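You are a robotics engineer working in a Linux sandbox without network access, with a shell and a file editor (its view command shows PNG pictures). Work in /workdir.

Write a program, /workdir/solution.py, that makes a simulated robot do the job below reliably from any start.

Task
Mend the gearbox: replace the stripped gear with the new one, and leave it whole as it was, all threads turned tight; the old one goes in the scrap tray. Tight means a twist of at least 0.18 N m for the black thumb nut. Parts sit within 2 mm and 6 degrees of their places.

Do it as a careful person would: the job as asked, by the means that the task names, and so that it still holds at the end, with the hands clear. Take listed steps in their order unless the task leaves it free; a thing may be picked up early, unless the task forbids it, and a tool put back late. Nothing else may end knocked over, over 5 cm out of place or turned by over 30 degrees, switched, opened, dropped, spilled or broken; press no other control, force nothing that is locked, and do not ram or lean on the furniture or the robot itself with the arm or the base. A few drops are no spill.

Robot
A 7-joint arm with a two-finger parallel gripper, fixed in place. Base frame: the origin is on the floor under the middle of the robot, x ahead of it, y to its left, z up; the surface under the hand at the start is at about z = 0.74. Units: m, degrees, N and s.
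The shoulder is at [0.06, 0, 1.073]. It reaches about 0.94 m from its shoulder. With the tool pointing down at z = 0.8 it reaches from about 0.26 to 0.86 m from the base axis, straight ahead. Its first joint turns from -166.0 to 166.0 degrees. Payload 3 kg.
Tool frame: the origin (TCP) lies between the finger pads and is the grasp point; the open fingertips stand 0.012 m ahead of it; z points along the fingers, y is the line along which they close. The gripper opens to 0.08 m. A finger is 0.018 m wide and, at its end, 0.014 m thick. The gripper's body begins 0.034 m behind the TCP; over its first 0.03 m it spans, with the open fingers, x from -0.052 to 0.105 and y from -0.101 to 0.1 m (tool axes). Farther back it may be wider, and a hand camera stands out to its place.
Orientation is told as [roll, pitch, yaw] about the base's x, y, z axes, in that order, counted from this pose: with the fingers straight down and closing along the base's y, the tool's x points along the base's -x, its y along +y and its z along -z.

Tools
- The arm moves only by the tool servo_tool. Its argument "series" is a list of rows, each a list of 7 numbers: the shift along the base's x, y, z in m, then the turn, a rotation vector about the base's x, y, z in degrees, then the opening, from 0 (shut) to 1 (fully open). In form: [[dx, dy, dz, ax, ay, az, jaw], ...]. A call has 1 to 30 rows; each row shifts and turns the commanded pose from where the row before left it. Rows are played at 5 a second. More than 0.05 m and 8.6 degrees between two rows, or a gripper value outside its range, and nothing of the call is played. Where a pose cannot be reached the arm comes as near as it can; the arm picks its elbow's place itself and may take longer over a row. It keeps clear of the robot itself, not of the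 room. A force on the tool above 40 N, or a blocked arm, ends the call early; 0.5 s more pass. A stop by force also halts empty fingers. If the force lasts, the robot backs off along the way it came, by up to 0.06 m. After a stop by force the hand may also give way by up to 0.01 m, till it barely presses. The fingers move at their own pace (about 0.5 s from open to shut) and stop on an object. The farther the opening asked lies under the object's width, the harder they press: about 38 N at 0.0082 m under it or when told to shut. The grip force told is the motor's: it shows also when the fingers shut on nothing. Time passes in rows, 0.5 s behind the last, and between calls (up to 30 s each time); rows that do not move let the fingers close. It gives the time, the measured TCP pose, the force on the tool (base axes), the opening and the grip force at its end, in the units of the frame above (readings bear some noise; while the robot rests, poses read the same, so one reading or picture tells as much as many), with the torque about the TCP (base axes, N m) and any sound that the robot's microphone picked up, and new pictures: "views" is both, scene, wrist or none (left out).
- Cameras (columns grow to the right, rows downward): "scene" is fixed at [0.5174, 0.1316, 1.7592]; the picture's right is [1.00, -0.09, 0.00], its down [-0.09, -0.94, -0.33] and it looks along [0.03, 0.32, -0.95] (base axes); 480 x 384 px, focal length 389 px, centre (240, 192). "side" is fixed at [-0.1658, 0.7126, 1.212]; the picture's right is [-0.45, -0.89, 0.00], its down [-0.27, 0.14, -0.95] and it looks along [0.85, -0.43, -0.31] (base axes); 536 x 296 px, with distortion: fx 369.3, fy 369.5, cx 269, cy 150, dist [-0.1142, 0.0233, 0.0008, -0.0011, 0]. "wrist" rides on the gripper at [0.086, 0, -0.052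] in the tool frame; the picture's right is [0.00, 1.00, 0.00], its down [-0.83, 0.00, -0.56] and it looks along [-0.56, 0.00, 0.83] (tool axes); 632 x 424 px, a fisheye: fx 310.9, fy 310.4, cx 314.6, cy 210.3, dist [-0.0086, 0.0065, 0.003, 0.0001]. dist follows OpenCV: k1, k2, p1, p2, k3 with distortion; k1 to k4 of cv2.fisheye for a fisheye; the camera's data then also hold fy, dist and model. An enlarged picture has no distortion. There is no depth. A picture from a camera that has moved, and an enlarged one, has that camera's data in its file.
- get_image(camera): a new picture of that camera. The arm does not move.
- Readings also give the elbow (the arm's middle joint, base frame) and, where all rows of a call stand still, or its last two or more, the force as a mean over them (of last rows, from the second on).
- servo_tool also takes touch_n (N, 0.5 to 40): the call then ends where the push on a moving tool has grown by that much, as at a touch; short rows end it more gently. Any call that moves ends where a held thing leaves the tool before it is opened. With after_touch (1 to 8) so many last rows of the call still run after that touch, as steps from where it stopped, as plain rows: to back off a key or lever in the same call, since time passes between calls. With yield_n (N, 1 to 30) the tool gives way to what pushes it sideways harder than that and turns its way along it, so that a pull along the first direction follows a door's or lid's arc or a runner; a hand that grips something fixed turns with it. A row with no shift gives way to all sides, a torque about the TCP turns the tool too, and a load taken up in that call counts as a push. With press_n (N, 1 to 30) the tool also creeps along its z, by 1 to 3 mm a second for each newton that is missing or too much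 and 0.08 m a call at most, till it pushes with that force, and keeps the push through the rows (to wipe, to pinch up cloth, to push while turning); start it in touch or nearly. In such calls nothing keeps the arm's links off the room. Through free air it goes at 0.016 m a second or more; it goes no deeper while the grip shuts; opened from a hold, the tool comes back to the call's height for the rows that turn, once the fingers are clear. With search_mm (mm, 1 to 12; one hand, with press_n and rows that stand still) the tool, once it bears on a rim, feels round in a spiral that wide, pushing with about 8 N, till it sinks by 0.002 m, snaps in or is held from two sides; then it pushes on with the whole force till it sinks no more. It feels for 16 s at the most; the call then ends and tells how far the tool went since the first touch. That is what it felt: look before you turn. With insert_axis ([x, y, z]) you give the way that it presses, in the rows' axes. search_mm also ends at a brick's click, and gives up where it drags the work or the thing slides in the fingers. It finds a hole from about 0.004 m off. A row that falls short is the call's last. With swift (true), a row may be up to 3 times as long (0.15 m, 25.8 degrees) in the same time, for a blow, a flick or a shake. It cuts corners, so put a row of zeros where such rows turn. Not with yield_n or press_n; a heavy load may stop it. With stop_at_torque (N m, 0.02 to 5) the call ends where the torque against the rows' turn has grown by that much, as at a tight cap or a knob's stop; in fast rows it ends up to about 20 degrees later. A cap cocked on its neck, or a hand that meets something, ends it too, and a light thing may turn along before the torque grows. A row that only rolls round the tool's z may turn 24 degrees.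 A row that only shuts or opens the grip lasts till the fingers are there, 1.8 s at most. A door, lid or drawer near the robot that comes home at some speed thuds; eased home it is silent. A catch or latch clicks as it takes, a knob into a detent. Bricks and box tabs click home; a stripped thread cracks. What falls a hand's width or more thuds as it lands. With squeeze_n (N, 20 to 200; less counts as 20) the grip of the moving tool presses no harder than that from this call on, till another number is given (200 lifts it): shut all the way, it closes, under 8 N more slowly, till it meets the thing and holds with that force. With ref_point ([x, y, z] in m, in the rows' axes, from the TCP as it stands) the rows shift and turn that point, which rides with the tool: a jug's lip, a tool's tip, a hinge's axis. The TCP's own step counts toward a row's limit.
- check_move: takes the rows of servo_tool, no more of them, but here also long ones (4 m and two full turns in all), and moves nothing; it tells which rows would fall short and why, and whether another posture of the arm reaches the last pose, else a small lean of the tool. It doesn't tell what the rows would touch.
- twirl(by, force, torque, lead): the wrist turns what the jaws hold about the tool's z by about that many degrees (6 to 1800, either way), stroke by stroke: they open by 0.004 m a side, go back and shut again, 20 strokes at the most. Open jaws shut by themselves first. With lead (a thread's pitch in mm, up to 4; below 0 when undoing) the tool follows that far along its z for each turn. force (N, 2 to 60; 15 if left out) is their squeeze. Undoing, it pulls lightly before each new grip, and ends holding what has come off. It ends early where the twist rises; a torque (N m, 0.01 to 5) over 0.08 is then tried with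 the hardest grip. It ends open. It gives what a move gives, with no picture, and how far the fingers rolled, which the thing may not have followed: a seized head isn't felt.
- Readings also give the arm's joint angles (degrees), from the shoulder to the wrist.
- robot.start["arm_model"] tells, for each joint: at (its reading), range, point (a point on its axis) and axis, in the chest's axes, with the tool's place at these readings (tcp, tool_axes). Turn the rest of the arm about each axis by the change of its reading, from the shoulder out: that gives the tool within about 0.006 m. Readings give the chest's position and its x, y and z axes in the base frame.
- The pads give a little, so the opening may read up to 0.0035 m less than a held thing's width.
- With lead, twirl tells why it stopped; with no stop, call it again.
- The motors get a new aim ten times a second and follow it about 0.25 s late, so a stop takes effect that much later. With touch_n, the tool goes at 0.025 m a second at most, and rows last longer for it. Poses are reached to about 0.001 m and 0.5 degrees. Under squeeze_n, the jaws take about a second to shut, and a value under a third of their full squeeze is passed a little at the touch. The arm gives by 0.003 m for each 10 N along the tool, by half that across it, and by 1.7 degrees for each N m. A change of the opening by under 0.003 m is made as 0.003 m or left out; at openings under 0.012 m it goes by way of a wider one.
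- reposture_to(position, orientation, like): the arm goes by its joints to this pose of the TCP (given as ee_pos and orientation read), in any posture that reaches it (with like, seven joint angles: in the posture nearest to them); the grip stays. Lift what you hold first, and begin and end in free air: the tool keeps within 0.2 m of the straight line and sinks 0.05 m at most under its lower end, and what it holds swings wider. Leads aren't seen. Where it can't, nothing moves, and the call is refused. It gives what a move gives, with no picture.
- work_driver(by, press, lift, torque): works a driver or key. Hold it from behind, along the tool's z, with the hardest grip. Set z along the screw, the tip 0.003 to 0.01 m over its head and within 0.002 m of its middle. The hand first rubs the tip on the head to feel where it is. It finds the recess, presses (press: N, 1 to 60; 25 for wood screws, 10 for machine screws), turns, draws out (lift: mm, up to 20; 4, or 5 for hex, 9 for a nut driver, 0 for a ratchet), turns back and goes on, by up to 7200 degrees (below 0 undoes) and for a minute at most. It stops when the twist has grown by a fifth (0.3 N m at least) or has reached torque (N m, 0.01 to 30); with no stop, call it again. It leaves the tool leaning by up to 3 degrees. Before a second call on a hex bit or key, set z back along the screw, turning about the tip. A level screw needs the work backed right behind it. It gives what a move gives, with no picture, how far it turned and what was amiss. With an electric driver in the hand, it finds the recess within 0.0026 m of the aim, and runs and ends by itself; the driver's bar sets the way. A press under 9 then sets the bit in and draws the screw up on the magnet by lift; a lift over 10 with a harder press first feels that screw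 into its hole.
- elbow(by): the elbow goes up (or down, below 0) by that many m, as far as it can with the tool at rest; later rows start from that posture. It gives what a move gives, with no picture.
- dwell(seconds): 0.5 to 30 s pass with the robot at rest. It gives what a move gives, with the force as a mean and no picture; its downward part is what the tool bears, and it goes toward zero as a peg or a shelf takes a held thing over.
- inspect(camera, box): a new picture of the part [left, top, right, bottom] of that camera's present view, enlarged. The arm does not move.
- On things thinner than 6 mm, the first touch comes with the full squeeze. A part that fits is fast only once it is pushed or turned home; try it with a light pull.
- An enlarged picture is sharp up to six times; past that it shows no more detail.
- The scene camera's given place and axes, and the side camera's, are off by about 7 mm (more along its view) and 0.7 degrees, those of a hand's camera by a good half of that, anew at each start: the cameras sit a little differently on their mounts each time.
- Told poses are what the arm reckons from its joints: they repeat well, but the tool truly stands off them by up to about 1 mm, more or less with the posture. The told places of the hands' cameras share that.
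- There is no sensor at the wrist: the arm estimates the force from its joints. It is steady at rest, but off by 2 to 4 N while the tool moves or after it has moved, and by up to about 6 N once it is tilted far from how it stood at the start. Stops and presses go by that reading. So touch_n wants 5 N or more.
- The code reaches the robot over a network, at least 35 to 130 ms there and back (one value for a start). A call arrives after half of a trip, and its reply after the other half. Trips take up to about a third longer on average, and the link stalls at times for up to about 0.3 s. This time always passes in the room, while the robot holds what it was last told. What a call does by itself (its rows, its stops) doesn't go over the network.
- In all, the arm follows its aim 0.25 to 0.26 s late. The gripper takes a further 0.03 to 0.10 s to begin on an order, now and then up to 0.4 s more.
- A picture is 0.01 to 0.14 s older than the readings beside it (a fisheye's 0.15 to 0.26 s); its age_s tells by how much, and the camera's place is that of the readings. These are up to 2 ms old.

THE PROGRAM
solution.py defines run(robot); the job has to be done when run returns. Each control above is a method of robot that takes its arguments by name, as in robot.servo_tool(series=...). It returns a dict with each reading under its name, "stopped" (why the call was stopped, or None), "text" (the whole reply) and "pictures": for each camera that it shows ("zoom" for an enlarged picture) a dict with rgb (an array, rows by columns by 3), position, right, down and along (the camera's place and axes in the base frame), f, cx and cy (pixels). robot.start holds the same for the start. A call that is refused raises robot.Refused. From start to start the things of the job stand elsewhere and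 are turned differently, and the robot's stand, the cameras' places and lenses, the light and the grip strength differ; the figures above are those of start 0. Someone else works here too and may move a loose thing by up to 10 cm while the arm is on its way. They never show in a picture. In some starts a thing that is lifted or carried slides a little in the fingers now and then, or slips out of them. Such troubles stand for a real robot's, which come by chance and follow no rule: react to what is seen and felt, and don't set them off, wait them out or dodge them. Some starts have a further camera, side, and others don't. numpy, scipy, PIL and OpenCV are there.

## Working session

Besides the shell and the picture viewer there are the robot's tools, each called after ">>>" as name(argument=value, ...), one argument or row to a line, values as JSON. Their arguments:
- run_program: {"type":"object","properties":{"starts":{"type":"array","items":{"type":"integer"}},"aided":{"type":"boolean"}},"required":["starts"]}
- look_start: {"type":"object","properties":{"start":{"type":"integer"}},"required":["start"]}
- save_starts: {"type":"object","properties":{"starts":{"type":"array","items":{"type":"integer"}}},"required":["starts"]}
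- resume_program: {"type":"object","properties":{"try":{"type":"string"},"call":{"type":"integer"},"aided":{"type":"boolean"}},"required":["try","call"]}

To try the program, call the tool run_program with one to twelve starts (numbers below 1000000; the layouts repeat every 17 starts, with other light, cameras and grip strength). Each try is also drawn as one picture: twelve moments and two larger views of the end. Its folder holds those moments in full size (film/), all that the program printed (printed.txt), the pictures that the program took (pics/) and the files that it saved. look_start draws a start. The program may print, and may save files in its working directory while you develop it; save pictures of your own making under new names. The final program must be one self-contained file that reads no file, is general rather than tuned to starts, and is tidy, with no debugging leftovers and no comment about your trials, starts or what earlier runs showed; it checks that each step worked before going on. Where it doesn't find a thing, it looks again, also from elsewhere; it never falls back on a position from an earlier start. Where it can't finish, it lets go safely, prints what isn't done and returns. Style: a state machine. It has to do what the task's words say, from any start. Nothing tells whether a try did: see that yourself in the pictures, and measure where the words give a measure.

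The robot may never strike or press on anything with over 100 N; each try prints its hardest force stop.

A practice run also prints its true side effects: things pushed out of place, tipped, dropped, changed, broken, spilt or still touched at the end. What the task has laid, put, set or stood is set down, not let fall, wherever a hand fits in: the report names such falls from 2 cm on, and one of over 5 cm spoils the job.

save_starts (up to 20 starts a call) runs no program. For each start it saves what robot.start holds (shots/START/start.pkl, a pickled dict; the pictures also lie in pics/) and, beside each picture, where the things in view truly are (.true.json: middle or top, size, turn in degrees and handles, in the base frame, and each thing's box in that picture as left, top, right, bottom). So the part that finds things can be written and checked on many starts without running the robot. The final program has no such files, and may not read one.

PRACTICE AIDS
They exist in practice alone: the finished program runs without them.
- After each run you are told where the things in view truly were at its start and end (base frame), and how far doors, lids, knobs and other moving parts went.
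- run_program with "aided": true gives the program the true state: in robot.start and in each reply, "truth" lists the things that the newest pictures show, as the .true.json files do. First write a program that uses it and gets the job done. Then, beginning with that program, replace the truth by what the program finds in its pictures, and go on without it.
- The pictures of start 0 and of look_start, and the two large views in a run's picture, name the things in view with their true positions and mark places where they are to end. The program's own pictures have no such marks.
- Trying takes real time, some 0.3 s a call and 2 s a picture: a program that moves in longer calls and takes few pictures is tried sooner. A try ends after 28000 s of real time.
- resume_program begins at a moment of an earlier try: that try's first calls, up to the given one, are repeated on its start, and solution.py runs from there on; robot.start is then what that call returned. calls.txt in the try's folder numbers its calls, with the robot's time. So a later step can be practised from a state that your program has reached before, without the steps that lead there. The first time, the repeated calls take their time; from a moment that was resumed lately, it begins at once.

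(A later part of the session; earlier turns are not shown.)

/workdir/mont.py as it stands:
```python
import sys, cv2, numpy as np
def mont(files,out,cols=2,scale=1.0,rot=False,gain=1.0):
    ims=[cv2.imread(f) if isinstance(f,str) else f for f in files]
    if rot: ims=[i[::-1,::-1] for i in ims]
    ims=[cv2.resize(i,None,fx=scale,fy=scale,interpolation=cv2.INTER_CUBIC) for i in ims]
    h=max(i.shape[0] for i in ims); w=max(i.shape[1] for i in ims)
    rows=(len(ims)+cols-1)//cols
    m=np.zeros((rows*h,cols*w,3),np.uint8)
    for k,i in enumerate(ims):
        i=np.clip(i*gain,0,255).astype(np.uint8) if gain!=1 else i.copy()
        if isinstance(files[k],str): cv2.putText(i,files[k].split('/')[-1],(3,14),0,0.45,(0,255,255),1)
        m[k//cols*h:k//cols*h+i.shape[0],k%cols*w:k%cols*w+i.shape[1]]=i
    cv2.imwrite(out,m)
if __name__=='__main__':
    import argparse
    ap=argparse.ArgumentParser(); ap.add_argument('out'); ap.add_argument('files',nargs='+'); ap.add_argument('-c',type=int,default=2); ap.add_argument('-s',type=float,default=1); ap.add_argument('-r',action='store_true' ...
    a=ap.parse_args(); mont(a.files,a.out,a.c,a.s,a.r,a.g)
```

View /workdir/tmp/a.png

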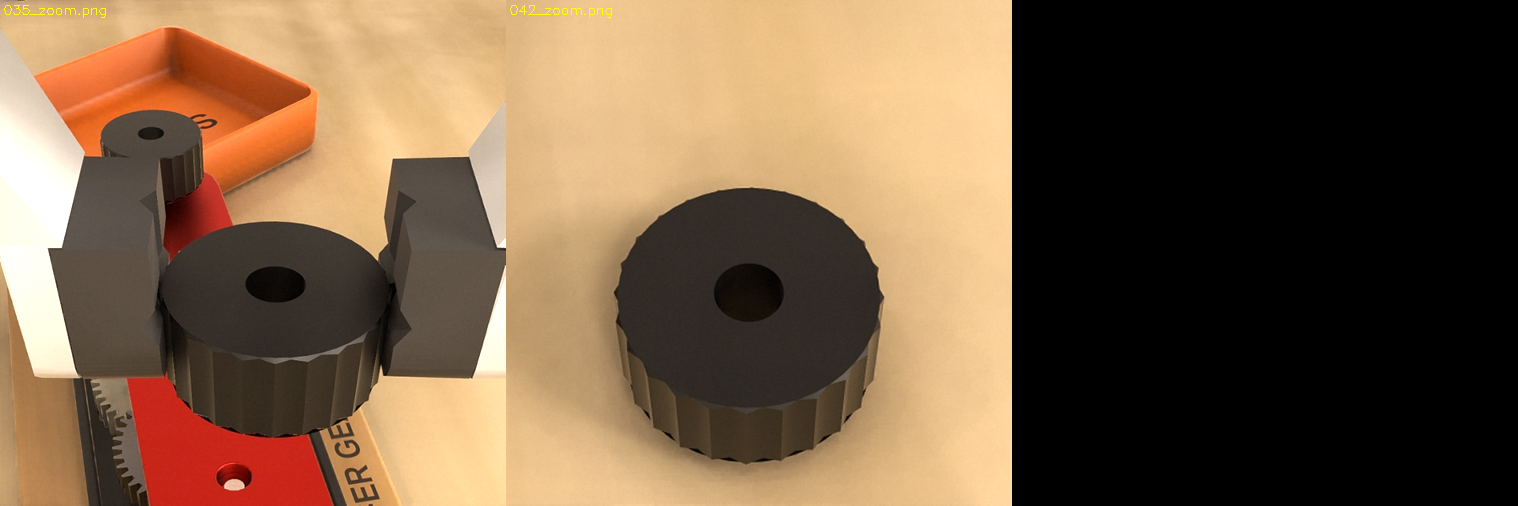

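```bash
cd /workdir; cat > explib.py <<'EOF'
import numpy as np, pickle
from scipy.spatial.transform import Rotation as Rot
R0=np.diag([-1.,1,-1])
def Rof(o): return Rot.from_euler('xyz',o,degrees=True).as_matrix()@R0
def Ryp(yaw,pitch): return Rot.from_euler('z',yaw,degrees=True).as_matrix()@Rot.from_euler('y',pitch,degrees=True).as_matrix()@R0
def short(r):
    skip=('chest','elbow','joints allow','mean force')
    return ' | '.join(l for l in r['text'].split('\n') if not l.startswith(skip))
class A:
    def __init__(s,r,jaw=None):
        s.r=r; s.last=r.dwell(seconds=0.5); s.sync(); s.jaw=min(1.0,s.last['opening']/0.08); s.n=1
        if s.last['grasp_force']>5: s.jaw=0.0
    def sync(s):
        s.p=np.array(s.last['ee_pos']); s.R=Rof(s.last['orientation'])
        y=s.last['orientation'][2]; az=np.degrees(np.arctan2(s.p[1],s.p[0]-0.06)); e=az-s.last['joint angles'][6]
        s.yaw=y+360*np.round((e-y)/360); s.pitch=s.last['orientation'][1]
    def call(s,name,quiet=False,**k):
        r=getattr(s.r,name)(**k); s.n+=1
        if 'ee_pos' in r: s.last=r
        if not quiet: print(s.n,name,{a:b for a,b in k.items() if a!='series'},'->',short(r))
        return r
    def rows(s,rows,**k):
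        return s.call('servo_tool',series=[[float(v) for v in r] for r in rows],views='none',**k)
    def go(s,p,yaw=None,pitch=0,step=0.04,hold=0,**k):
        yaw=s.yaw if yaw is None else yaw
        d=np.array(p)-s.p
        n=int(max(1,np.ceil(np.linalg.norm(d)/step),np.ceil(np.hypot(yaw-s.yaw,pitch-s.pitch)/8)))
        rows=[];R=s.R
        for i in range(1,n+1):
            Q=Ryp(s.yaw+(yaw-s.yaw)*i/n,s.pitch+(pitch-s.pitch)*i/n)
            rows.append(list(d/n)+list(Rot.from_matrix(Q@R.T).as_rotvec(degrees=True))+[s.jaw]); R=Q
        rows+=[[0]*6+[s.jaw]]*hold
        r=s.rows(rows,**k); s.p=np.array(p,float); s.R=R; s.yaw=yaw; s.pitch=pitch
        if r['stopped'] or 'press_n' in k: s.sync()
        return r
    def up(s,dz,**k): return s.go(s.p+[0,0,dz],pitch=s.pitch if abs(s.pitch)>2 else 0,**k)
    def grip(s,w,**k):
        s.jaw=w/0.08
        return s.rows([[0,0,0,0,0,0,s.jaw]],**k)
    def truth(s,r,names=('gear','nut','spacer','pinion')):
        for t in r.get('truth',[]):
            if any(w in t['name'] for w in names) and 'leaflet' not in t['name']: print('     ',t['name'],t.get('centre'),t['size'],t['yaw'],t.get('tilt'),t.get('foot_top_z'))
    def roll(s,deg,jaw=None,dz=0):
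        n=int(np.ceil(abs(deg)/23.9)); s.yaw+=deg; s.R=Rot.from_euler('z',deg,degrees=True).as_matrix()@s.R; s.p=s.p+[0,0,dz]
        return [[0,0,dz/n,0,0,deg/n,s.jaw if jaw is None else jaw]]*n
    def box(s,P,half):
        R=Rof(s.last['orientation']); c=np.array(s.last['ee_pos'])+R@np.array([0.086,0,-0.052])
        d=R.T@(np.array(P)-c); x=d[1]; y=d@np.array([-0.828,0,-0.561]); z=d@np.array([-0.561,0,0.828])
        th=np.arctan2(np.hypot(x,y),z); k=310.9*th/np.hypot(x,y); u=314.6+k*x; v=210.3+k*y
        h=min(211,max(53,310*half/np.linalg.norm(d)))
        u=np.clip(u,h,632-h); v=np.clip(v,h,424-h)
        return s.call('inspect',camera='wrist',box=[int(u-h),int(v-h),int(u+h),int(v+h)],quiet=True)
    def hand(s,half=0.025,dz=-0.008): return s.box(np.array(s.last['ee_pos'])+[0,0,dz],half)
    def place(s,p,yaw,w):
        s.go([p[0],p[1],s.p[2]],yaw); s.go([p[0],p[1],p[2]+0.01]); s.go([p[0],p[1],p[2]-0.005],touch_n=6,step=0.003); s.grip(w)
EOF
cat > e1.py <<'EOF'
def run(robot):
    a=A(robot)
    a.go([0.64,-0.08,0.87],-50,hold=1); a.go([0.64,-0.08,0.812],step=0.02)
    for k in range(12):
        r=a.rows([[0,0,0,0,0,0,0.0]]+a.roll(210,0.0,0.00058)+[[0,0,0,0,0,0,0]]*1,squeeze_n=60 if k==0 else 25)
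        z0=r['ee_pos'][2]
        if k>=9:
            r=a.rows([[0,0,0.003,0,0,0,0.0]]+[[0,0,0,0,0,0,0]]*1)
            if r['ee_pos'][2]-z0>0.002: a.p[2]+=0.003; break
            a.rows([[0,0,-0.003,0,0,0,0.0]])
        r=a.rows([[0,0,0,0,0,0,0.45]]+a.roll(-210,0.45),quiet=True)
    a.jaw=0; a.up(0.04); a.rows(a.roll(-150))
    a.place([0.53,-0.09,0.754],0,0.06); a.up(0.12)
    a.go([0.64,-0.012,0.87],0,hold=1); a.box([0.64,0.056,0.80],0.025); a.box([0.64,-0.012,0.79],0.09)
    a.go([0.64,-0.012,0.87],90,hold=1); a.box([0.64,-0.012,0.79],0.09)
    a.go([0.64,-0.012,0.80],step=0.02); a.grip(0,squeeze_n=40); a.up(0.03,step=0.005); a.up(0.02,hold=1)
    a.truth(a.hand(0.06))
    a.place([0.46,-0.012,0.752],90,0.06); a.up(0.12)
    a.go([0.64,-0.012,0.86],0,hold=1); a.truth(a.box([0.64,-0.012,0.78],0.085))
    a.go([0.60,-0.012,0.83],0,-15,hold=1); a.box([0.64,-0.025,0.78],0.045);  a.box([0.64,0.04,0.78],0.045)
    a.go([0.64,-0.012,0.86],0)
    a.go([0.64,-0.007,0.85],90); a.grip(0.03); a.go([0.64,-0.007,0.79],step=0.02,hold=1); a.hand(0.03); a.grip(0,squeeze_n=30); a.up(0.04,step=0.005); a.up(0.02,hold=1); a.truth(a.hand(0.035,-0.015))
    a.go([0.53,0.02,0.85],0,hold=1); a.truth(a.hand(0.035,-0.015),['double'])
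    a.place([0.53,0.02,0.77],0,0.03); a.up(0.05,hold=1); a.truth(a.box([0.53,0.02,0.755],0.035),['double'])
    a.go([0.53,0.02,0.86]);
    a.go([0.64,-0.0415,0.85],90); a.go([0.64,-0.0415,0.793],step=0.02,hold=1); a.hand(0.03); a.grip(0,squeeze_n=20); a.up(0.03,step=0.005); a.up(0.02,hold=1); a.truth(a.hand(0.02,-0.01))
    a.place([0.53,-0.04,0.753],0,0.03); a.up(0.05,hold=1); a.truth(a.box([0.53,-0.04,0.745],0.02),['spacer'])
    a.go([0.53,-0.04,0.86]);
    a.go([0.64,-0.03,0.85],0,hold=1); a.box([0.64,-0.03,0.775],0.05)
    a.go([0.64,-0.0415,0.85],90); a.go([0.64,-0.0415,0.782],step=0.02,hold=1); a.hand(0.03); a.grip(0,squeeze_n=30); a.up(0.04,step=0.005); a.up(0.03,hold=1); a.truth(a.hand(0.035,-0.015))
    a.place([0.625,-0.22,0.766],0,0.03); a.up(0.09,hold=1); a.truth(a.box([0.625,-0.22,0.75],0.07),['strip'])
    a.go([0.64,-0.03,0.85],0,hold=1); a.box([0.64,-0.03,0.775],0.05)
    a.go([0.60,-0.012,0.83],0,-15,hold=1); a.box([0.64,-0.025,0.78],0.045)
    a.go([0.651,0.14,0.85],0); a.go([0.651,0.14,0.80],0,hold=1); a.box([0.651,0.14,0.75],0.035)
EOF
cat explib.py e1.py > solution.py
```

```text
(no output)
```

>>> resume_program(
  try="005_start8",
  call=33,
  aided=true,
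)

```text
start 8: the program crashed; ended at 169 s after 2 calls; force stops 0; side effects: none; picture: runs/006_start8/film.png
truly, at the start (base frame, m): new gear middle [0.651, 0.14, 0.75], turned -170.0 degrees; double gear middle [0.64, -0.007, 0.774], turned -90.0 degrees; input pinion middle [0.64, 0.027, 0.774], turned -90.0 degrees; gearbox top plate middle [0.64, -0.012, 0.794], turned -90.0 degrees; black thumb nut middle [0.64, 0.056, 0.805], turned -90.0 degrees; black thumb nut middle [0.64, -0.08, 0.805], turned -90.0 degrees; stripped gear middle [0.64, -0.042, 0.77], turned -90.0 degrees; scrap tray top [0.625, -0.22, 0.744], turned 33.0 degrees; long side board middle [0.535, 0.298, 0.761], turned -90.0 degrees
truly, at the end (base frame, m): new gear middle [0.651, 0.14, 0.75], turned -170.0 degrees; double gear middle [0.64, -0.007, 0.774], turned -90.0 degrees; input pinion middle [0.64, 0.027, 0.774], turned -90.0 degrees; gearbox top plate middle [0.64, -0.012, 0.794], turned -90.0 degrees; black thumb nut middle [0.533, 0.071, 0.747], turned -43.0 degrees; black thumb nut middle [0.64, -0.08, 0.805], turned -90.0 degrees; stripped gear middle [0.64, -0.042, 0.77], turned -90.0 degrees; scrap tray top [0.625, -0.22, 0.744], turned 33.0 degrees; long side board middle [0.535, 0.298, 0.761], turned -90.0 degrees; long side board middle [0.579, 0.298, 0.761], turned -90.0 degrees; mudguard middle [0.635, 0.303, 0.756], turned -90.0 degrees; canopy hoop middle [0.795, 0.172, 0.763], turned -90.0 degrees; mudguard middle [0.693, 0.303, 0.756], turned -90.0 degrees; canopy hoop middle [0.795, 0.216, 0.763], turned -90.0 degrees; scrap tray middle [0.625, -0.22, 0.751], turned 33.0 degrees; short end board middle [0.747, 0.313, 0.756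], turned 0.0 degrees
Traceback (most recent call last):
  File "solution.py", line 58, in run
    a.go([0.64,-0.08,0.87],-50,hold=1); a.go([0.64,-0.08,0.812],step=0.02)
    ~~~~^^^^^^^^^^^^^^^^^^^^^^^^^^^^^^
  File "solution.py", line 33, in go
    r=s.rows(rows,**k); s.p=np.array(p,float); s.R=R; s.yaw=yaw; s.pitch=pitch
  File "solution.py", line 23, in rows
    return s.call('servo_tool',series=[[float(v) for v in r] for r in rows],views='none',**k)
           ~~~~~~^^^^^^^^^^^^^^^^^^^^^^^^^^^^^^^^^^^^^^^^^^^^^^^^^^^^^^^^^^^^^^^^^^^^^^^^^^^^
  File "solution.py", line 18, in call
    r=getattr(s.r,name)(**k); s.n+=1
Refused: the rows must be a list of 1 to 30 entries
```

```bash
cd /workdir; python3 - <<'EOF'
s=open('explib.py').read()
s=s.replace("""        return s.call('servo_tool',series=[[float(v) for v in r] for r in rows],views='none',**k)
""","""        for i in range(0,len(rows),30):
            r=s.call('servo_tool',series=[[float(v) for v in r] for r in rows[i:i+30]],views='none',**k)
            if r['stopped']: break
        return r
""")
open('explib.py','w').write(s)
s=open('e1.py').read()
s=s.replace("    a=A(robot)\n","    a=A(robot); a.rows(a.roll(-a.yaw)); a.call('elbow',by=0.2); a.sync()\n")
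open('e1.py','w').write(s)
EOF
cat explib.py e1.py > solution.py
```

```text
(no output)
```

>>> resume_program(
  try="005_start8",
  call=33,
  aided=true,
)

```text
start 8: the program ran to its end; ended at 338 s after 110 calls; force stops 0; side effects: none; picture: runs/007_start8/film.png
truly, at the start (base frame, m): new gear middle [0.651, 0.14, 0.75], turned -170.0 degrees; double gear middle [0.64, -0.007, 0.774], turned -90.0 degrees; input pinion middle [0.64, 0.027, 0.774], turned -90.0 degrees; gearbox top plate middle [0.64, -0.012, 0.794], turned -90.0 degrees; black thumb nut middle [0.64, 0.056, 0.805], turned -90.0 degrees; black thumb nut middle [0.64, -0.08, 0.805], turned -90.0 degrees; stripped gear middle [0.64, -0.042, 0.77], turned -90.0 degrees; scrap tray top [0.625, -0.22, 0.744], turned 33.0 degrees; long side board middle [0.535, 0.298, 0.761], turned -90.0 degrees
truly, at the end (base frame, m): new gear middle [0.651, 0.14, 0.75], turned -170.0 degrees; double gear middle [0.529, 0.019, 0.754], turned 180.0 degrees; input pinion middle [0.64, 0.027, 0.774], turned -90.0 degrees; gearbox top plate middle [0.46, -0.013, 0.744], turned -90.0 degrees; black thumb nut middle [0.533, 0.071, 0.747], turned -43.0 degrees; stripped gear middle [0.625, -0.22, 0.754], turned -180.0 degrees; scrap tray top [0.625, -0.22, 0.744], turned 33.0 degrees; canopy hoop middle [0.795, 0.172, 0.763], turned -90.0 degrees; canopy hoop middle [0.795, 0.216, 0.763], turned -90.0 degrees; mudguard middle [0.635, 0.303, 0.756], turned -90.0 degrees; mudguard middle [0.693, 0.303, 0.756], turned -90.0 degrees; long side board middle [0.579, 0.298, 0.761], turned -90.0 degrees; long side board middle [0.535, 0.298, 0.761], turned -90.0 degrees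; short end board middle [0.747, 0.313, 0.756], turned 0.0 degrees; short end board middle [0.792, 0.313, 0.756], turned 0.0 degrees; tail lamp middle [0.78, 0.43, 0.751], turned -90.0 degrees
5, 37.4, 113.5, -31.1, 42.3, -1.2]
99 servo_tool {'views': 'none'} -> clock: 327.7 | ee_pos: [0.6255, -0.2204, 0.7756] | orientation: [-0.2, 0.1, 0.3] | wrist_force: [0.6, 2.1, 2.2] | moment: [-0.19, 0.22, 0.02] | opening: 0.015 | grasp_force: 24.6 | joint angles: [-51.9, 43.0, 30.4, 111.1, -36.6, 35.8, 2.1]
100 servo_tool {'views': 'none', 'touch_n': 6} -> clock: 329.6 | ee_pos: [0.6258, -0.2206, 0.7661] | orientation: [-0.2, 0.1, 0.3] | wrist_force: [1.5, 2.8, 2.7] | moment: [-0.23, 0.12, -0.01] | opening: 0.015 | grasp_force: 24.9 | joint angles: [-51.1, 44.1, 29.5, 110.5, -37.0, 35.2, 2.3] | stopped in row 6: the force on the tool changed by as much as was asked; the commanded pose now lies on the row's line, as far along as the tool got
101 servo_tool {'views': 'none'} -> clock: 330.5 | ee_pos: [0.6253, -0.2202, 0.7661] | orientation: [-0.2, 0.1, 0.3] | wrist_force: [1.6, 2.7, 2.8] | moment: [-0.16, 0.15, -0.07] | opening: 0.0299 | grasp_force: 0.2 | joint angles: [-51.2, 44.1, 29.5, 110.6, -37.0, 35.1, 2.4]
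102 servo_tool {'views': 'none'} -> clock: 331.8 | ee_pos: [0.6251, -0.2199, 0.856] | orientation: [-0.2, 0.1, 0.3] | wrist_force: [0.3, 2.3, 0.0] | moment: [-0.08, 0.07, -0.1] | opening: 0.0299 | grasp_force: 0.1 | joint angles: [-55.7, 33.3, 35.8, 113.7, -29.0, 42.1, -2.6]
      stripped gear [0.625, -0.22, 0.754] [0.049, 0.047, 0.02] -180.0 0 [0.744, 0.764]
104 servo_tool {'views': 'none'} -> clock: 333.6 | ee_pos: [0.639, -0.0293, 0.8497] | orientation: [-0.1, 0.1, 0.2] | wrist_force: [0.4, 1.7, 1.7] | moment: [-0.14, 0.12, -0.08] | opening: 0.0299 | grasp_force: 0.0 | joint angles: [-40.9, 31.1, 38.1, 119.5, -30.4, 39.3, 17.3]
106 servo_tool {'views': 'none'} -> clock: 334.9 | ee_pos: [0.5986, -0.0115, 0.8293] | orientation: [0.1, -15.0, -0.2] | wrist_force: [0.8, 3.2, 2.0] | moment: [-0.32, 0.07, -0.07] | opening: 0.0299 | grasp_force: 0.1 | joint angles: [-35.6, 25.2, 27.7, 135.0, -48.5, 11.2, 35.3]
108 servo_tool {'views': 'none'} -> clock: 336.5 | ee_pos: [0.6498, 0.1405, 0.85] | orientation: [-0.1, -0.1, -0.2] | wrist_force: [0.2, 0.4, 1.3] | moment: [0.03, -0.03, -0.22] | opening: 0.0299 | grasp_force: 0.0 | joint angles: [-24.1, 35.4, 38.9, 113.4, -32.8, 42.4, 34.9]
109 servo_tool {'views': 'none'} -> clock: 337.6 | ee_pos: [0.6501, 0.1403, 0.7998] | orientation: [0.1, -0.2, -0.2] | wrist_force: [0.9, 1.2, 0.7] | moment: [0.03, 0.0, 0.0] | opening: 0.0299 | grasp_force: 0.2 | joint angles: [-20.6, 40.9, 34.2, 112.1, -36.6, 38.0, 37.1]
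```

```bash
cd /workdir; cat > pr.sh <<'EOF'
d=${1:-$(ls -d runs/* | tail -1)}
sed -E 's/.views.: .none.,? ?//; s/wrist_force/F/; s/orientation/o/; s/grasp_force/g/; s/servo_tool/sv/; s/\| mean force: [^|]*//; s/clock: //; s/ee_pos: //; s/joint angles: \[([^,]*),[^,]*,([^,]*),.*,([^,]*)\]/j \1\2\3/; s/moment/M/; s/opening/w/; s/ \| / /g; s/, /,/g; s/the force on the tool changed.*/touch/' $d/printed.txt
EOF
sh pr.sh | grep -v -E '^      (new|input)' | head -125; ls runs/007_start8/pics | grep png | tr '\n' ' '
```

```text
2 sv {} -> 171.5 [0.5297,0.0691,0.8809] o: [-0.2,0.4,-0.5] F: [-0.3,2.4,2.5] M: [-0.27,0.04,-0.01] w: 0.0401 g: 0.0 j -74.6 81.7 51.6
3 elbow {'by': 0.2} -> 173.4 [0.5295,0.0695,0.8807] o: [-0.2,0.4,0.0] F: [-0.4,1.2,-0.2] M: [-0.05,0.09,-0.25] w: 0.0401 g: 0.0 j -41.9 48.7 19.9 out of reach,approached as far as the arm can: row 1
4 sv {} -> 175.5 [0.6404,-0.0805,0.8704] o: [-0.1,0.4,-50.0] F: [0.8,2.9,0.9] M: [-0.31,0.01,-0.24] w: 0.0401 g: 0.1 j -35.6 28.0 54.5
5 sv {} -> 176.8 [0.6405,-0.0798,0.8121] o: [0.0,0.3,-49.9] F: [0.0,2.6,0.9] M: [-0.2,-0.02,0.02] w: 0.0401 g: 0.2 j -33.5 25.0 58.1
6 sv {'squeeze_n': 60} -> 179.8 [0.64,-0.0802,0.8125] o: [0.0,0.0,160.5] F: [-3.5,5.6,2.1] M: [-0.19,0.02,-0.12] w: 0.0245 g: 41.7 j -62.5 56.6 -132.2
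8 sv {'squeeze_n': 25} -> 185.8 [0.6398,-0.0802,0.8139] o: [0.2,0.0,160.4] F: [-2.7,3.0,-0.7] M: [-0.15,0.34,-0.05] w: 0.0248 g: 23.7 j -63.0 57.4 -131.8
10 sv {'squeeze_n': 25} -> 192.1 [0.6401,-0.0804,0.8147] o: [0.2,0.1,160.0] F: [-0.7,2.2,1.2] M: [-0.04,-0.02,-0.13] w: 0.0248 g: 23.8 j -63.1 57.6 -131.3
12 sv {'squeeze_n': 25} -> 197.8 [0.64,-0.0804,0.816] o: [0.1,0.1,160.2] F: [-0.1,2.4,-0.3] M: [-0.17,0.04,-0.11] w: 0.0248 g: 23.9 j -63.1 57.5 -131.7
14 sv {'squeeze_n': 25} -> 203.7 [0.6397,-0.0804,0.8167] o: [0.2,-0.2,160.4] F: [-1.8,2.9,0.9] M: [0.13,0.18,-0.04] w: 0.0248 g: 24.0 j -63.2 57.9 -131.9
16 sv {'squeeze_n': 25} -> 209.6 [0.6399,-0.0803,0.8173] o: [0.1,0.1,160.4] F: [-1.8,4.7,1.6] M: [-0.19,0.09,-0.21] w: 0.0248 g: 23.9 j -63.3 57.8 -131.9
18 sv {'squeeze_n': 25} -> 215.9 [0.6401,-0.0804,0.8181] o: [0.2,0.0,160.2] F: [0.3,3.0,-1.4] M: [-0.17,0.08,-0.15] w: 0.0248 g: 24.3 j -63.0 57.4 -132.0
20 sv {'squeeze_n': 25} -> 222.0 [0.6403,-0.0804,0.8189] o: [0.0,0.0,160.1] F: [-1.4,3.6,0.1] M: [-0.4,-0.05,-0.12] w: 0.0248 g: 23.2 j -63.6 58.2 -131.7
22 sv {'squeeze_n': 25} -> 227.9 [0.6399,-0.0806,0.8199] o: [0.1,0.0,160.5] F: [0.4,2.6,1.9] M: [-0.12,0.41,-0.17] w: 0.0248 g: 24.4 j -63.9 58.6 -131.9
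24 sv {'squeeze_n': 25} -> 233.7 [0.6399,-0.0803,0.8211] o: [0.2,-0.1,160.5] F: [-2.6,4.1,-0.6] M: [-0.26,0.13,-0.01] w: 0.0248 g: 25.2 j -64.1 59.1 -131.8
25 sv {} -> 234.7 [0.6399,-0.0803,0.8212] o: [0.2,-0.1,160.3] F: [-1.8,4.3,-5.6] M: [-0.24,0.14,-0.02] w: 0.0248 g: 24.1 j -64.1 59.0 -131.7
26 sv {} -> 235.4 [0.6399,-0.0803,0.8212] o: [0.2,-0.1,160.3] F: [-3.4,4.3,-0.9] M: [-0.23,0.17,-0.02] w: 0.0248 g: 24.6 j -64.1 59.0 -131.7
28 sv {'squeeze_n': 25} -> 241.9 [0.6402,-0.0803,0.8226] o: [-0.1,0.1,160.0] F: [1.5,1.2,0.6] M: [-0.01,0.23,-0.08] w: 0.0248 g: 23.3 j -64.3 59.1 -131.5
29 sv {} -> 242.9 [0.6399,-0.0802,0.8251] o: [-0.1,0.1,160.0] F: [1.1,1.7,0.5] M: [-0.04,0.24,-0.19] w: 0.0248 g: 23.0 j -64.4 59.4 -131.6
30 sv {} -> 243.8 [0.6399,-0.0804,0.8648] o: [-0.1,0.0,159.9] F: [-1.2,3.1,1.2] M: [-0.23,-0.04,-0.31] w: 0.0248 g: 23.2 j -67.3 63.6 -133.6
31 sv {} -> 245.8 [0.6401,-0.0804,0.8649] o: [-0.3,0.2,10.6] F: [1.1,2.3,1.7] M: [-0.27,0.19,-0.06] w: 0.0248 g: 23.5 j -49.3 42.4 3.0
32 sv {} -> 246.9 [0.5298,-0.0903,0.8652] o: [-0.2,0.1,0.2] F: [2.0,2.9,2.1] M: [-0.15,0.15,-0.11] w: 0.0248 g: 23.5 j -60.2 46.9 4.7
33 sv {} -> 248.1 [0.5305,-0.0898,0.7674] o: [-0.2,0.1,0.3] F: [1.1,5.2,1.7] M: [-0.33,0.24,-0.03] w: 0.0248 g: 23.4 j -47.0 29.9 20.0
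34 sv {'touch_n': 6} -> 249.8 [0.5307,-0.0901,0.7575] o: [-0.2,0.1,0.3] F: [0.1,4.8,2.7] M: [-0.39,0.03,0.01] w: 0.0248 g: 23.5 j -45.7 28.1 21.0 stopped in row 6: touch
35 sv {} -> 250.8 [0.5307,-0.0901,0.7575] o: [-0.2,0.1,0.3] F: [0.2,4.7,2.9] M: [-0.37,0.03,0.01] w: 0.0598 g: 0.0 j -45.6 28.1 21.0
36 sv {} -> 251.9 [0.5295,-0.09,0.8776] o: [0.2,-0.3,0.2] F: [0.2,3.3,1.0] M: [-0.04,0.0,-0.18] w: 0.0598 g: 0.0 j -62.3 49.4 1.6
37 sv {} -> 253.4 [0.6391,-0.0121,0.8696] o: [0.2,-0.1,-0.3] F: [1.4,3.3,0.5] M: [-0.4,0.11,-0.23] w: 0.0598 g: 0.1 j -42.6 41.9 18.9
40 sv {} -> 256.7 [0.6392,-0.0122,0.8701] o: [0.0,0.1,89.7] F: [0.9,2.0,1.3] M: [-0.16,0.14,-0.11] w: 0.0598 g: 0.0 j -55.6 56.5 -61.9
42 sv {} -> 258.1 [0.6396,-0.0118,0.7995] o: [0.1,0.0,89.8] F: [1.0,2.3,2.6] M: [-0.17,0.18,-0.01] w: 0.0598 g: 0.1 j -49.8 48.7 -57.6
43 sv {'squeeze_n': 40} -> 259.1 [0.6394,-0.0118,0.7995] o: [0.1,0.0,89.8] F: [0.6,2.4,2.6] M: [-0.18,0.15,-0.02] w: 0.0337 g: 41.8 j -49.8 48.7 -57.6
44 sv {} -> 261.1 [0.6396,-0.0117,0.8303] o: [0.1,0.1,89.8] F: [1.6,3.5,-0.4] M: [-0.26,0.25,-0.15] w: 0.0337 g: 41.9 j -52.1 51.9 -59.5
45 sv {} -> 262.1 [0.6393,-0.0118,0.8501] o: [0.1,0.0,89.8] F: [1.0,2.4,-0.8] M: [-0.27,0.12,-0.18] w: 0.0337 g: 42.0 j -53.7 54.1 -60.8
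      double gear [0.64,-0.007,0.774] [0.043,0.042,0.029] -90.0 0 [0.76,0.789]
      gearbox top plate [0.64,-0.012,0.845] [0.156,0.034,0.008] -90.0 0 [0.841,0.849]
      black thumb nut [0.533,0.071,0.747] [0.026,0.026,0.014] -43.0 0 [0.74,0.754]
      black thumb nut [0.531,-0.09,0.747] [0.026,0.026,0.014] -104.0 0 [0.74,0.754]
      stripped gear [0.64,-0.042,0.77] [0.049,0.047,0.02] -90.0 0 [0.76,0.78]
47 sv {} -> 263.7 [0.4588,-0.0127,0.8503] o: [0.1,0.0,89.7] F: [1.7,3.1,2.1] M: [-0.17,0.24,-0.09] w: 0.0337 g: 42.0 j -87.2 77.5 -61.6
48 sv {} -> 264.8 [0.4598,-0.012,0.7618] o: [0.1,0.0,89.8] F: [0.3,3.3,-0.2] M: [-0.31,0.12,-0.01] w: 0.0337 g: 41.8 j -57.7 43.1 -43.1
49 sv {'touch_n': 6} -> 266.7 [0.4598,-0.0125,0.7521] o: [0.1,0.0,89.8] F: [0.2,2.6,1.7] M: [-0.24,0.07,-0.04] w: 0.0337 g: 42.5 j -55.9 40.8 -41.2 stopped in row 6: touch
50 sv {} -> 267.6 [0.4599,-0.0125,0.7521] o: [0.1,0.0,89.8] F: [0.9,3.0,0.6] M: [-0.28,0.12,-0.04] w: 0.0598 g: 0.0 j -55.9 40.8 -41.3
51 sv {} -> 268.9 [0.4588,-0.0117,0.8714] o: [0.0,0.1,89.8] F: [-1.1,2.6,1.2] M: [-0.32,0.05,-0.14] w: 0.0598 g: 0.0 j -98.9 90.9 -66.7
52 sv {} -> 272.0 [0.6398,-0.0122,0.8596] o: [0.0,0.1,0.0] F: [-0.2,2.9,0.9] M: [-0.39,0.02,-0.09] w: 0.0598 g: 0.1 j -40.3 39.5 18.7
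      double gear [0.64,-0.007,0.774] [0.043,0.042,0.029] -90.0 0 [0.76,0.789]
      gearbox top plate [0.46,-0.013,0.744] [0.156,0.034,0.008] -90.0 0 [0.74,0.748]
      black thumb nut [0.533,0.071,0.747] [0.026,0.026,0.014] -43.0 0 [0.74,0.754]
      black thumb nut [0.531,-0.09,0.747] [0.026,0.026,0.014] -104.0 0 [0.74,0.754]
      stripped gear [0.64,-0.042,0.77] [0.049,0.047,0.02] -90.0 0 [0.76,0.78]
54 sv {} -> 273.2 [0.5997,-0.0126,0.8305] o: [0.1,-15.0,0.0] F: [-0.5,2.6,3.6] M: [-0.14,0.01,0.0] w: 0.0598 g: 0.0 j -35.1 27.2 33.8
57 sv {} -> 274.3 [0.6389,-0.0121,0.8599] o: [0.1,0.0,0.1] F: [0.6,2.1,0.6] M: [-0.12,0.16,-0.1] w: 0.0598 g: 0.0 j -40.1 39.2 18.2
58 sv {} -> 277.3 [0.6396,-0.0078,0.8504] o: [0.2,0.0,90.1] F: [0.7,2.4,-0.6] M: [-0.22,0.13,0.01] w: 0.0598 g: 0.0 j -52.3 53.0 -61.6
59 sv {} -> 278.3 [0.6396,-0.0072,0.8502] o: [0.2,0.0,90.1] F: [0.7,2.6,0.2] M: [-0.23,0.07,-0.03] w: 0.0299 g: 0.0 j -52.2 52.9 -61.5
60 sv {} -> 279.6 [0.6394,-0.0077,0.7903] o: [0.3,0.0,90.1] F: [-1.2,1.3,1.4] M: [-0.11,-0.06,0.08] w: 0.0299 g: 0.1 j -47.7 46.6 -57.7
62 sv {'squeeze_n': 30} -> 281.4 [0.6395,-0.0078,0.7903] o: [0.3,0.0,90.1] F: [-0.8,1.5,1.6] M: [-0.11,-0.06,0.04] w: 0.015 g: 25.2 j -47.6 46.6 -57.8
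63 sv {} -> 283.7 [0.6396,-0.0073,0.83] o: [0.3,0.0,90.1] F: [1.4,2.0,0.3] M: [-0.21,0.11,-0.05] w: 0.015 g: 25.2 j -50.6 50.7 -60.2
64 sv {} -> 284.7 [0.6395,-0.0076,0.8497] o: [0.3,0.0,90.1] F: [-0.2,3.2,1.0] M: [-0.15,0.13,-0.05] w: 0.015 g: 24.6 j -52.2 52.8 -61.5
      double gear [0.64,-0.007,0.834] [0.043,0.042,0.029] -90.0 0 [0.819,0.849]
      gearbox top plate [0.46,-0.013,0.744] [0.156,0.034,0.008] -90.0 0 [0.74,0.748]
      black thumb nut [0.533,0.071,0.747] [0.026,0.026,0.014] -43.0 0 [0.74,0.754]
      black thumb nut [0.531,-0.09,0.747] [0.026,0.026,0.014] -104.0 0 [0.74,0.754]
      stripped gear [0.64,-0.042,0.77] [0.049,0.047,0.02] -90.0 0 [0.76,0.78]
66 sv {} -> 287.9 [0.5294,0.0192,0.8506] o: [0.1,-0.1,0.2] F: [1.5,2.2,-0.5] M: [-0.03,0.16,-0.13] w: 0.015 g: 24.8 j -48.0 46.8 20.5
      double gear [0.53,0.019,0.834] [0.043,0.042,0.029] -180.0 0 [0.82,0.849]
68 sv {} -> 288.7 [0.5293,0.0192,0.8505] o: [0.1,-0.1,0.3] F: [1.5,2.3,-0.4] M: [-0.03,0.16,-0.13] w: 0.015 g: 25.1 j -48.0 46.8 20.5
69 sv {} -> 289.6 [0.5291,0.0186,0.7795] o: [0.0,-0.1,-0.2] F: [0.6,3.7,0.0] M: [-0.32,0.06,0.0] w: 0.015 g: 24.9 j -37.3 32.9 32.9
70 sv {'touch_n': 6} -> 291.4 [0.5289,0.0187,0.7702] o: [0.1,-0.1,-0.2] F: [-0.3,2.0,0.0] M: [-0.04,-0.02,-0.08] w: 0.015 g: 25.2 j -35.7 31.1 34.1 stopped in row 6: touch
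71 sv {} -> 292.3 [0.5289,0.0187,0.7703] o: [0.1,-0.1,-0.2] F: [-0.2,2.2,-0.4] M: [-0.05,-0.04,-0.08] w: 0.0299 g: 0.0 j -35.8 31.1 34.1
72 sv {} -> 293.4 [0.5286,0.0192,0.8206] o: [0.1,0.0,-0.1] F: [0.8,3.3,2.3] M: [-0.11,0.07,-0.19] w: 0.0299 g: 0.0 j -43.0 40.5 26.3
      double gear [0.529,0.019,0.754] [0.043,0.042,0.029] 180.0 0 [0.74,0.769]
74 sv {} -> 294.4 [0.5302,0.02,0.8603] o: [0.0,-0.1,-0.1] F: [1.1,3.6,1.8] M: [-0.28,0.23,-0.04] w: 0.0299 g: 0.1 j -49.0 48.5 19.1
75 sv {} -> 297.3 [0.6407,-0.0405,0.8509] o: [0.2,0.2,90.6] F: [2.0,1.8,1.2] M: [-0.17,0.33,-0.09] w: 0.0299 g: 0.1 j -55.2 52.8 -65.2
76 sv {} -> 298.7 [0.6407,-0.0412,0.7933] o: [0.2,0.2,90.4] F: [1.2,3.2,1.7] M: [-0.2,0.12,-0.04] w: 0.0299 g: 0.0 j -50.8 46.7 -61.5
78 sv {'squeeze_n': 20} -> 300.5 [0.6402,-0.0412,0.7935] o: [0.2,0.2,90.4] F: [0.1,3.8,1.4] M: [-0.24,0.09,-0.09] w: 0.0129 g: 19.8 j -50.8 46.7 -61.5
79 sv {} -> 302.4 [0.6405,-0.0407,0.8242] o: [0.2,0.2,90.4] F: [1.9,3.0,0.5] M: [-0.13,0.3,-0.22] w: 0.0129 g: 19.6 j -53.0 49.8 -63.3
80 sv {} -> 303.4 [0.6406,-0.0407,0.8436] o: [0.2,0.2,90.3] F: [2.3,1.9,-0.1] M: [-0.14,0.37,-0.19] w: 0.0129 g: 19.5 j -54.5 51.9 -64.6
      double gear [0.529,0.019,0.754] [0.043,0.042,0.029] 180.0 0 [0.74,0.769]
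      gearbox top plate [0.46,-0.013,0.744] [0.156,0.034,0.008] -90.0 0 [0.74,0.748]
      black thumb nut [0.533,0.071,0.747] [0.026,0.026,0.014] -43.0 0 [0.74,0.754]
      black thumb nut [0.531,-0.09,0.747] [0.026,0.026,0.014] -104.0 0 [0.74,0.754]
      stripped gear [0.64,-0.042,0.77] [0.049,0.047,0.02] -90.0 0 [0.76,0.78]
82 sv {} -> 306.4 [0.5304,-0.0403,0.8434] o: [0.1,0.0,0.5] F: [0.3,2.7,2.1] M: [-0.19,0.02,-0.15] w: 0.0129 g: 19.6 j -52.9 44.4 14.1
83 sv {} -> 307.6 [0.5301,-0.0401,0.763] o: [0.0,0.0,0.2] F: [1.3,1.7,0.8] M: [-0.11,0.06,-0.11] w: 0.0129 g: 19.5 j -41.2 29.4 27.2
84 sv {'touch_n': 6} -> 309.2 [0.5297,-0.0403,0.7535] o: [0.1,0.0,0.1] F: [2.5,2.9,2.5] M: [-0.21,0.35,-0.03] w: 0.0129 g: 19.7 j -39.9 27.7 28.2 stopped in row 6: touch
85 sv {} -> 310.2 [0.5297,-0.0403,0.7535] o: [0.1,0.0,0.1] F: [3.0,3.0,1.6] M: [-0.21,0.37,-0.03] w: 0.0299 g: 0.1 j -39.9 27.7 28.2
86 sv {} -> 311.3 [0.5301,-0.0398,0.8031] o: [0.0,0.0,0.1] F: [1.4,2.6,0.7] M: [-0.15,0.27,-0.16] w: 0.0299 g: 0.1 j -46.6 36.4 21.1
88 sv {} -> 312.3 [0.53,-0.0397,0.8592] o: [0.1,0.0,0.1] F: [0.9,2.1,0.5] M: [-0.13,0.05,-0.18] w: 0.0299 g: 0.0 j -54.9 47.2 11.3
89 sv {} -> 313.7 [0.6404,-0.0292,0.8498] o: [0.0,0.1,0.2] F: [0.2,3.9,1.0] M: [-0.3,0.0,-0.09] w: 0.0299 g: 0.0 j -42.5 39.9 18.4
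91 sv {} -> 316.8 [0.6403,-0.0413,0.8501] o: [-0.2,0.3,90.1] F: [2.3,4.1,0.3] M: [-0.45,0.33,-0.1] w: 0.0299 g: 0.0 j -56.5 54.1 -63.6
92 sv {} -> 318.3 [0.6405,-0.0413,0.7825] o: [-0.2,0.3,90.2] F: [1.2,3.2,2.4] M: [-0.31,0.27,0.13] w: 0.0299 g: 0.1 j -50.3 45.8 -60.1
94 sv {'squeeze_n': 30} -> 320.4 [0.6402,-0.0413,0.7822] o: [-0.1,0.3,90.1] F: [0.1,4.2,2.8] M: [-0.28,0.09,0.04] w: 0.015 g: 24.5 j -50.3 45.9 -60.1
95 sv {} -> 322.8 [0.6402,-0.0417,0.8221] o: [-0.1,0.3,90.1] F: [0.1,3.6,1.3] M: [-0.29,0.12,-0.17] w: 0.015 g: 24.9 j -53.3 49.9 -62.6
96 sv {} -> 323.7 [0.6406,-0.0413,0.8516] o: [-0.1,0.3,90.1] F: [1.4,3.1,2.5] M: [-0.37,0.26,-0.12] w: 0.015 g: 25.5 j -56.4 54.2 -63.8
      double gear [0.529,0.019,0.754] [0.043,0.042,0.029] 180.0 0 [0.74,0.769]
      gearbox top plate [0.46,-0.013,0.744] [0.156,0.034,0.008] -90.0 0 [0.74,0.748]
      black thumb nut [0.533,0.071,0.747] [0.026,0.026,0.014] -43.0 0 [0.74,0.754]
      black thumb nut [0.531,-0.09,0.747] [0.026,0.026,0.014] -104.0 0 [0.74,0.754]
      stripped gear [0.641,-0.042,0.84] [0.049,0.047,0.02] -90.0 0 [0.829,0.85]
98 sv {} -> 326.8 [0.6251,-0.2197,0.8521] o: [-0.2,0.1,0.2] F: [2.1,2.6,0.1] M: [-0.23,0.31,-0.06] w: 0.015 g: 25.1 j -57.3 37.4 -1.2
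99 sv {} -> 327.7 [0.6255,-0.2204,0.7756] o: [-0.2,0.1,0.3] F: [0.6,2.1,2.2] M: [-0.19,0.22,0.02] w: 0.015 g: 24.6 j -51.9 30.4 2.1
100 sv {'touch_n': 6} -> 329.6 [0.6258,-0.2206,0.7661] o: [-0.2,0.1,0.3] F: [1.5,2.8,2.7] M: [-0.23,0.12,-0.01] w: 0.015 g: 24.9 j -51.1 29.5 2.3 stopped in row 6: touch
101 sv {} -> 330.5 [0.6253,-0.2202,0.7661] o: [-0.2,0.1,0.3] F: [1.6,2.7,2.8] M: [-0.16,0.15,-0.07] w: 0.0299 g: 0.2 j -51.2 29.5 2.4
102 sv {} -> 331.8 [0.6251,-0.2199,0.856] o: [-0.2,0.1,0.3] F: [0.3,2.3,0.0] M: [-0.08,0.07,-0.1] w: 0.0299 g: 0.1 j -55.7 35.8 -2.6
      stripped gear [0.625,-0.22,0.754] [0.049,0.047,0.02] -180.0 0 [0.744,0.764]
104 sv {} -> 333.6 [0.639,-0.0293,0.8497] o: [-0.1,0.1,0.2] F: [0.4,1.7,1.7] M: [-0.14,0.12,-0.08] w: 0.0299 g: 0.0 j -40.9 38.1 17.3
106 sv {} -> 334.9 [0.5986,-0.0115,0.8293] o: [0.1,-15.0,-0.2] F: [0.8,3.2,2.0] M: [-0.32,0.07,-0.07] w: 0.0299 g: 0.1 j -35.6 27.7 35.3
108 sv {} -> 336.5 [0.6498,0.1405,0.85] o: [-0.1,-0.1,-0.2] F: [0.2,0.4,1.3] M: [0.03,-0.03,-0.22] w: 0.0299 g: 0.0 j -24.1 38.9 34.9
109 sv {} -> 337.6 [0.6501,0.1403,0.7998] o: [0.1,-0.2,-0.2] F: [0.9,1.2,0.7] M: [0.03,0.0,0.0] w: 0.0299 g: 0.2 j -20.6 34.2 37.1
091_zoom.png 092_zoom.png 094_zoom.png 099_zoom.png 107_zoom.png 109_zoom.png 110_zoom.png 115_zoom.png 120_zoom.png 122_zoom.png 128_zoom.png 133_zoom.png 137_zoom.png 143_zoom.png 147_zoom.png 150_zoom.png 154_zoom.png 161_zoom.png 163_zoom.png 165_zoom.png 168_zoom.png 
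```

```bash
cd /workdir; P=runs/007_start8/pics; python3 mont.py tmp/a.png $P/{091,092,094,099,107,109,110,115,120}_zoom.png -c 3 -r -s 0.95 -g 1.3; python3 mont.py tmp/b.png $P/{122,128,133,137,143,147,150,154,161,163,165,168}_zoom.png -c 4 -r -s 0.8 -g 1.3
```

```text
(no output)
```

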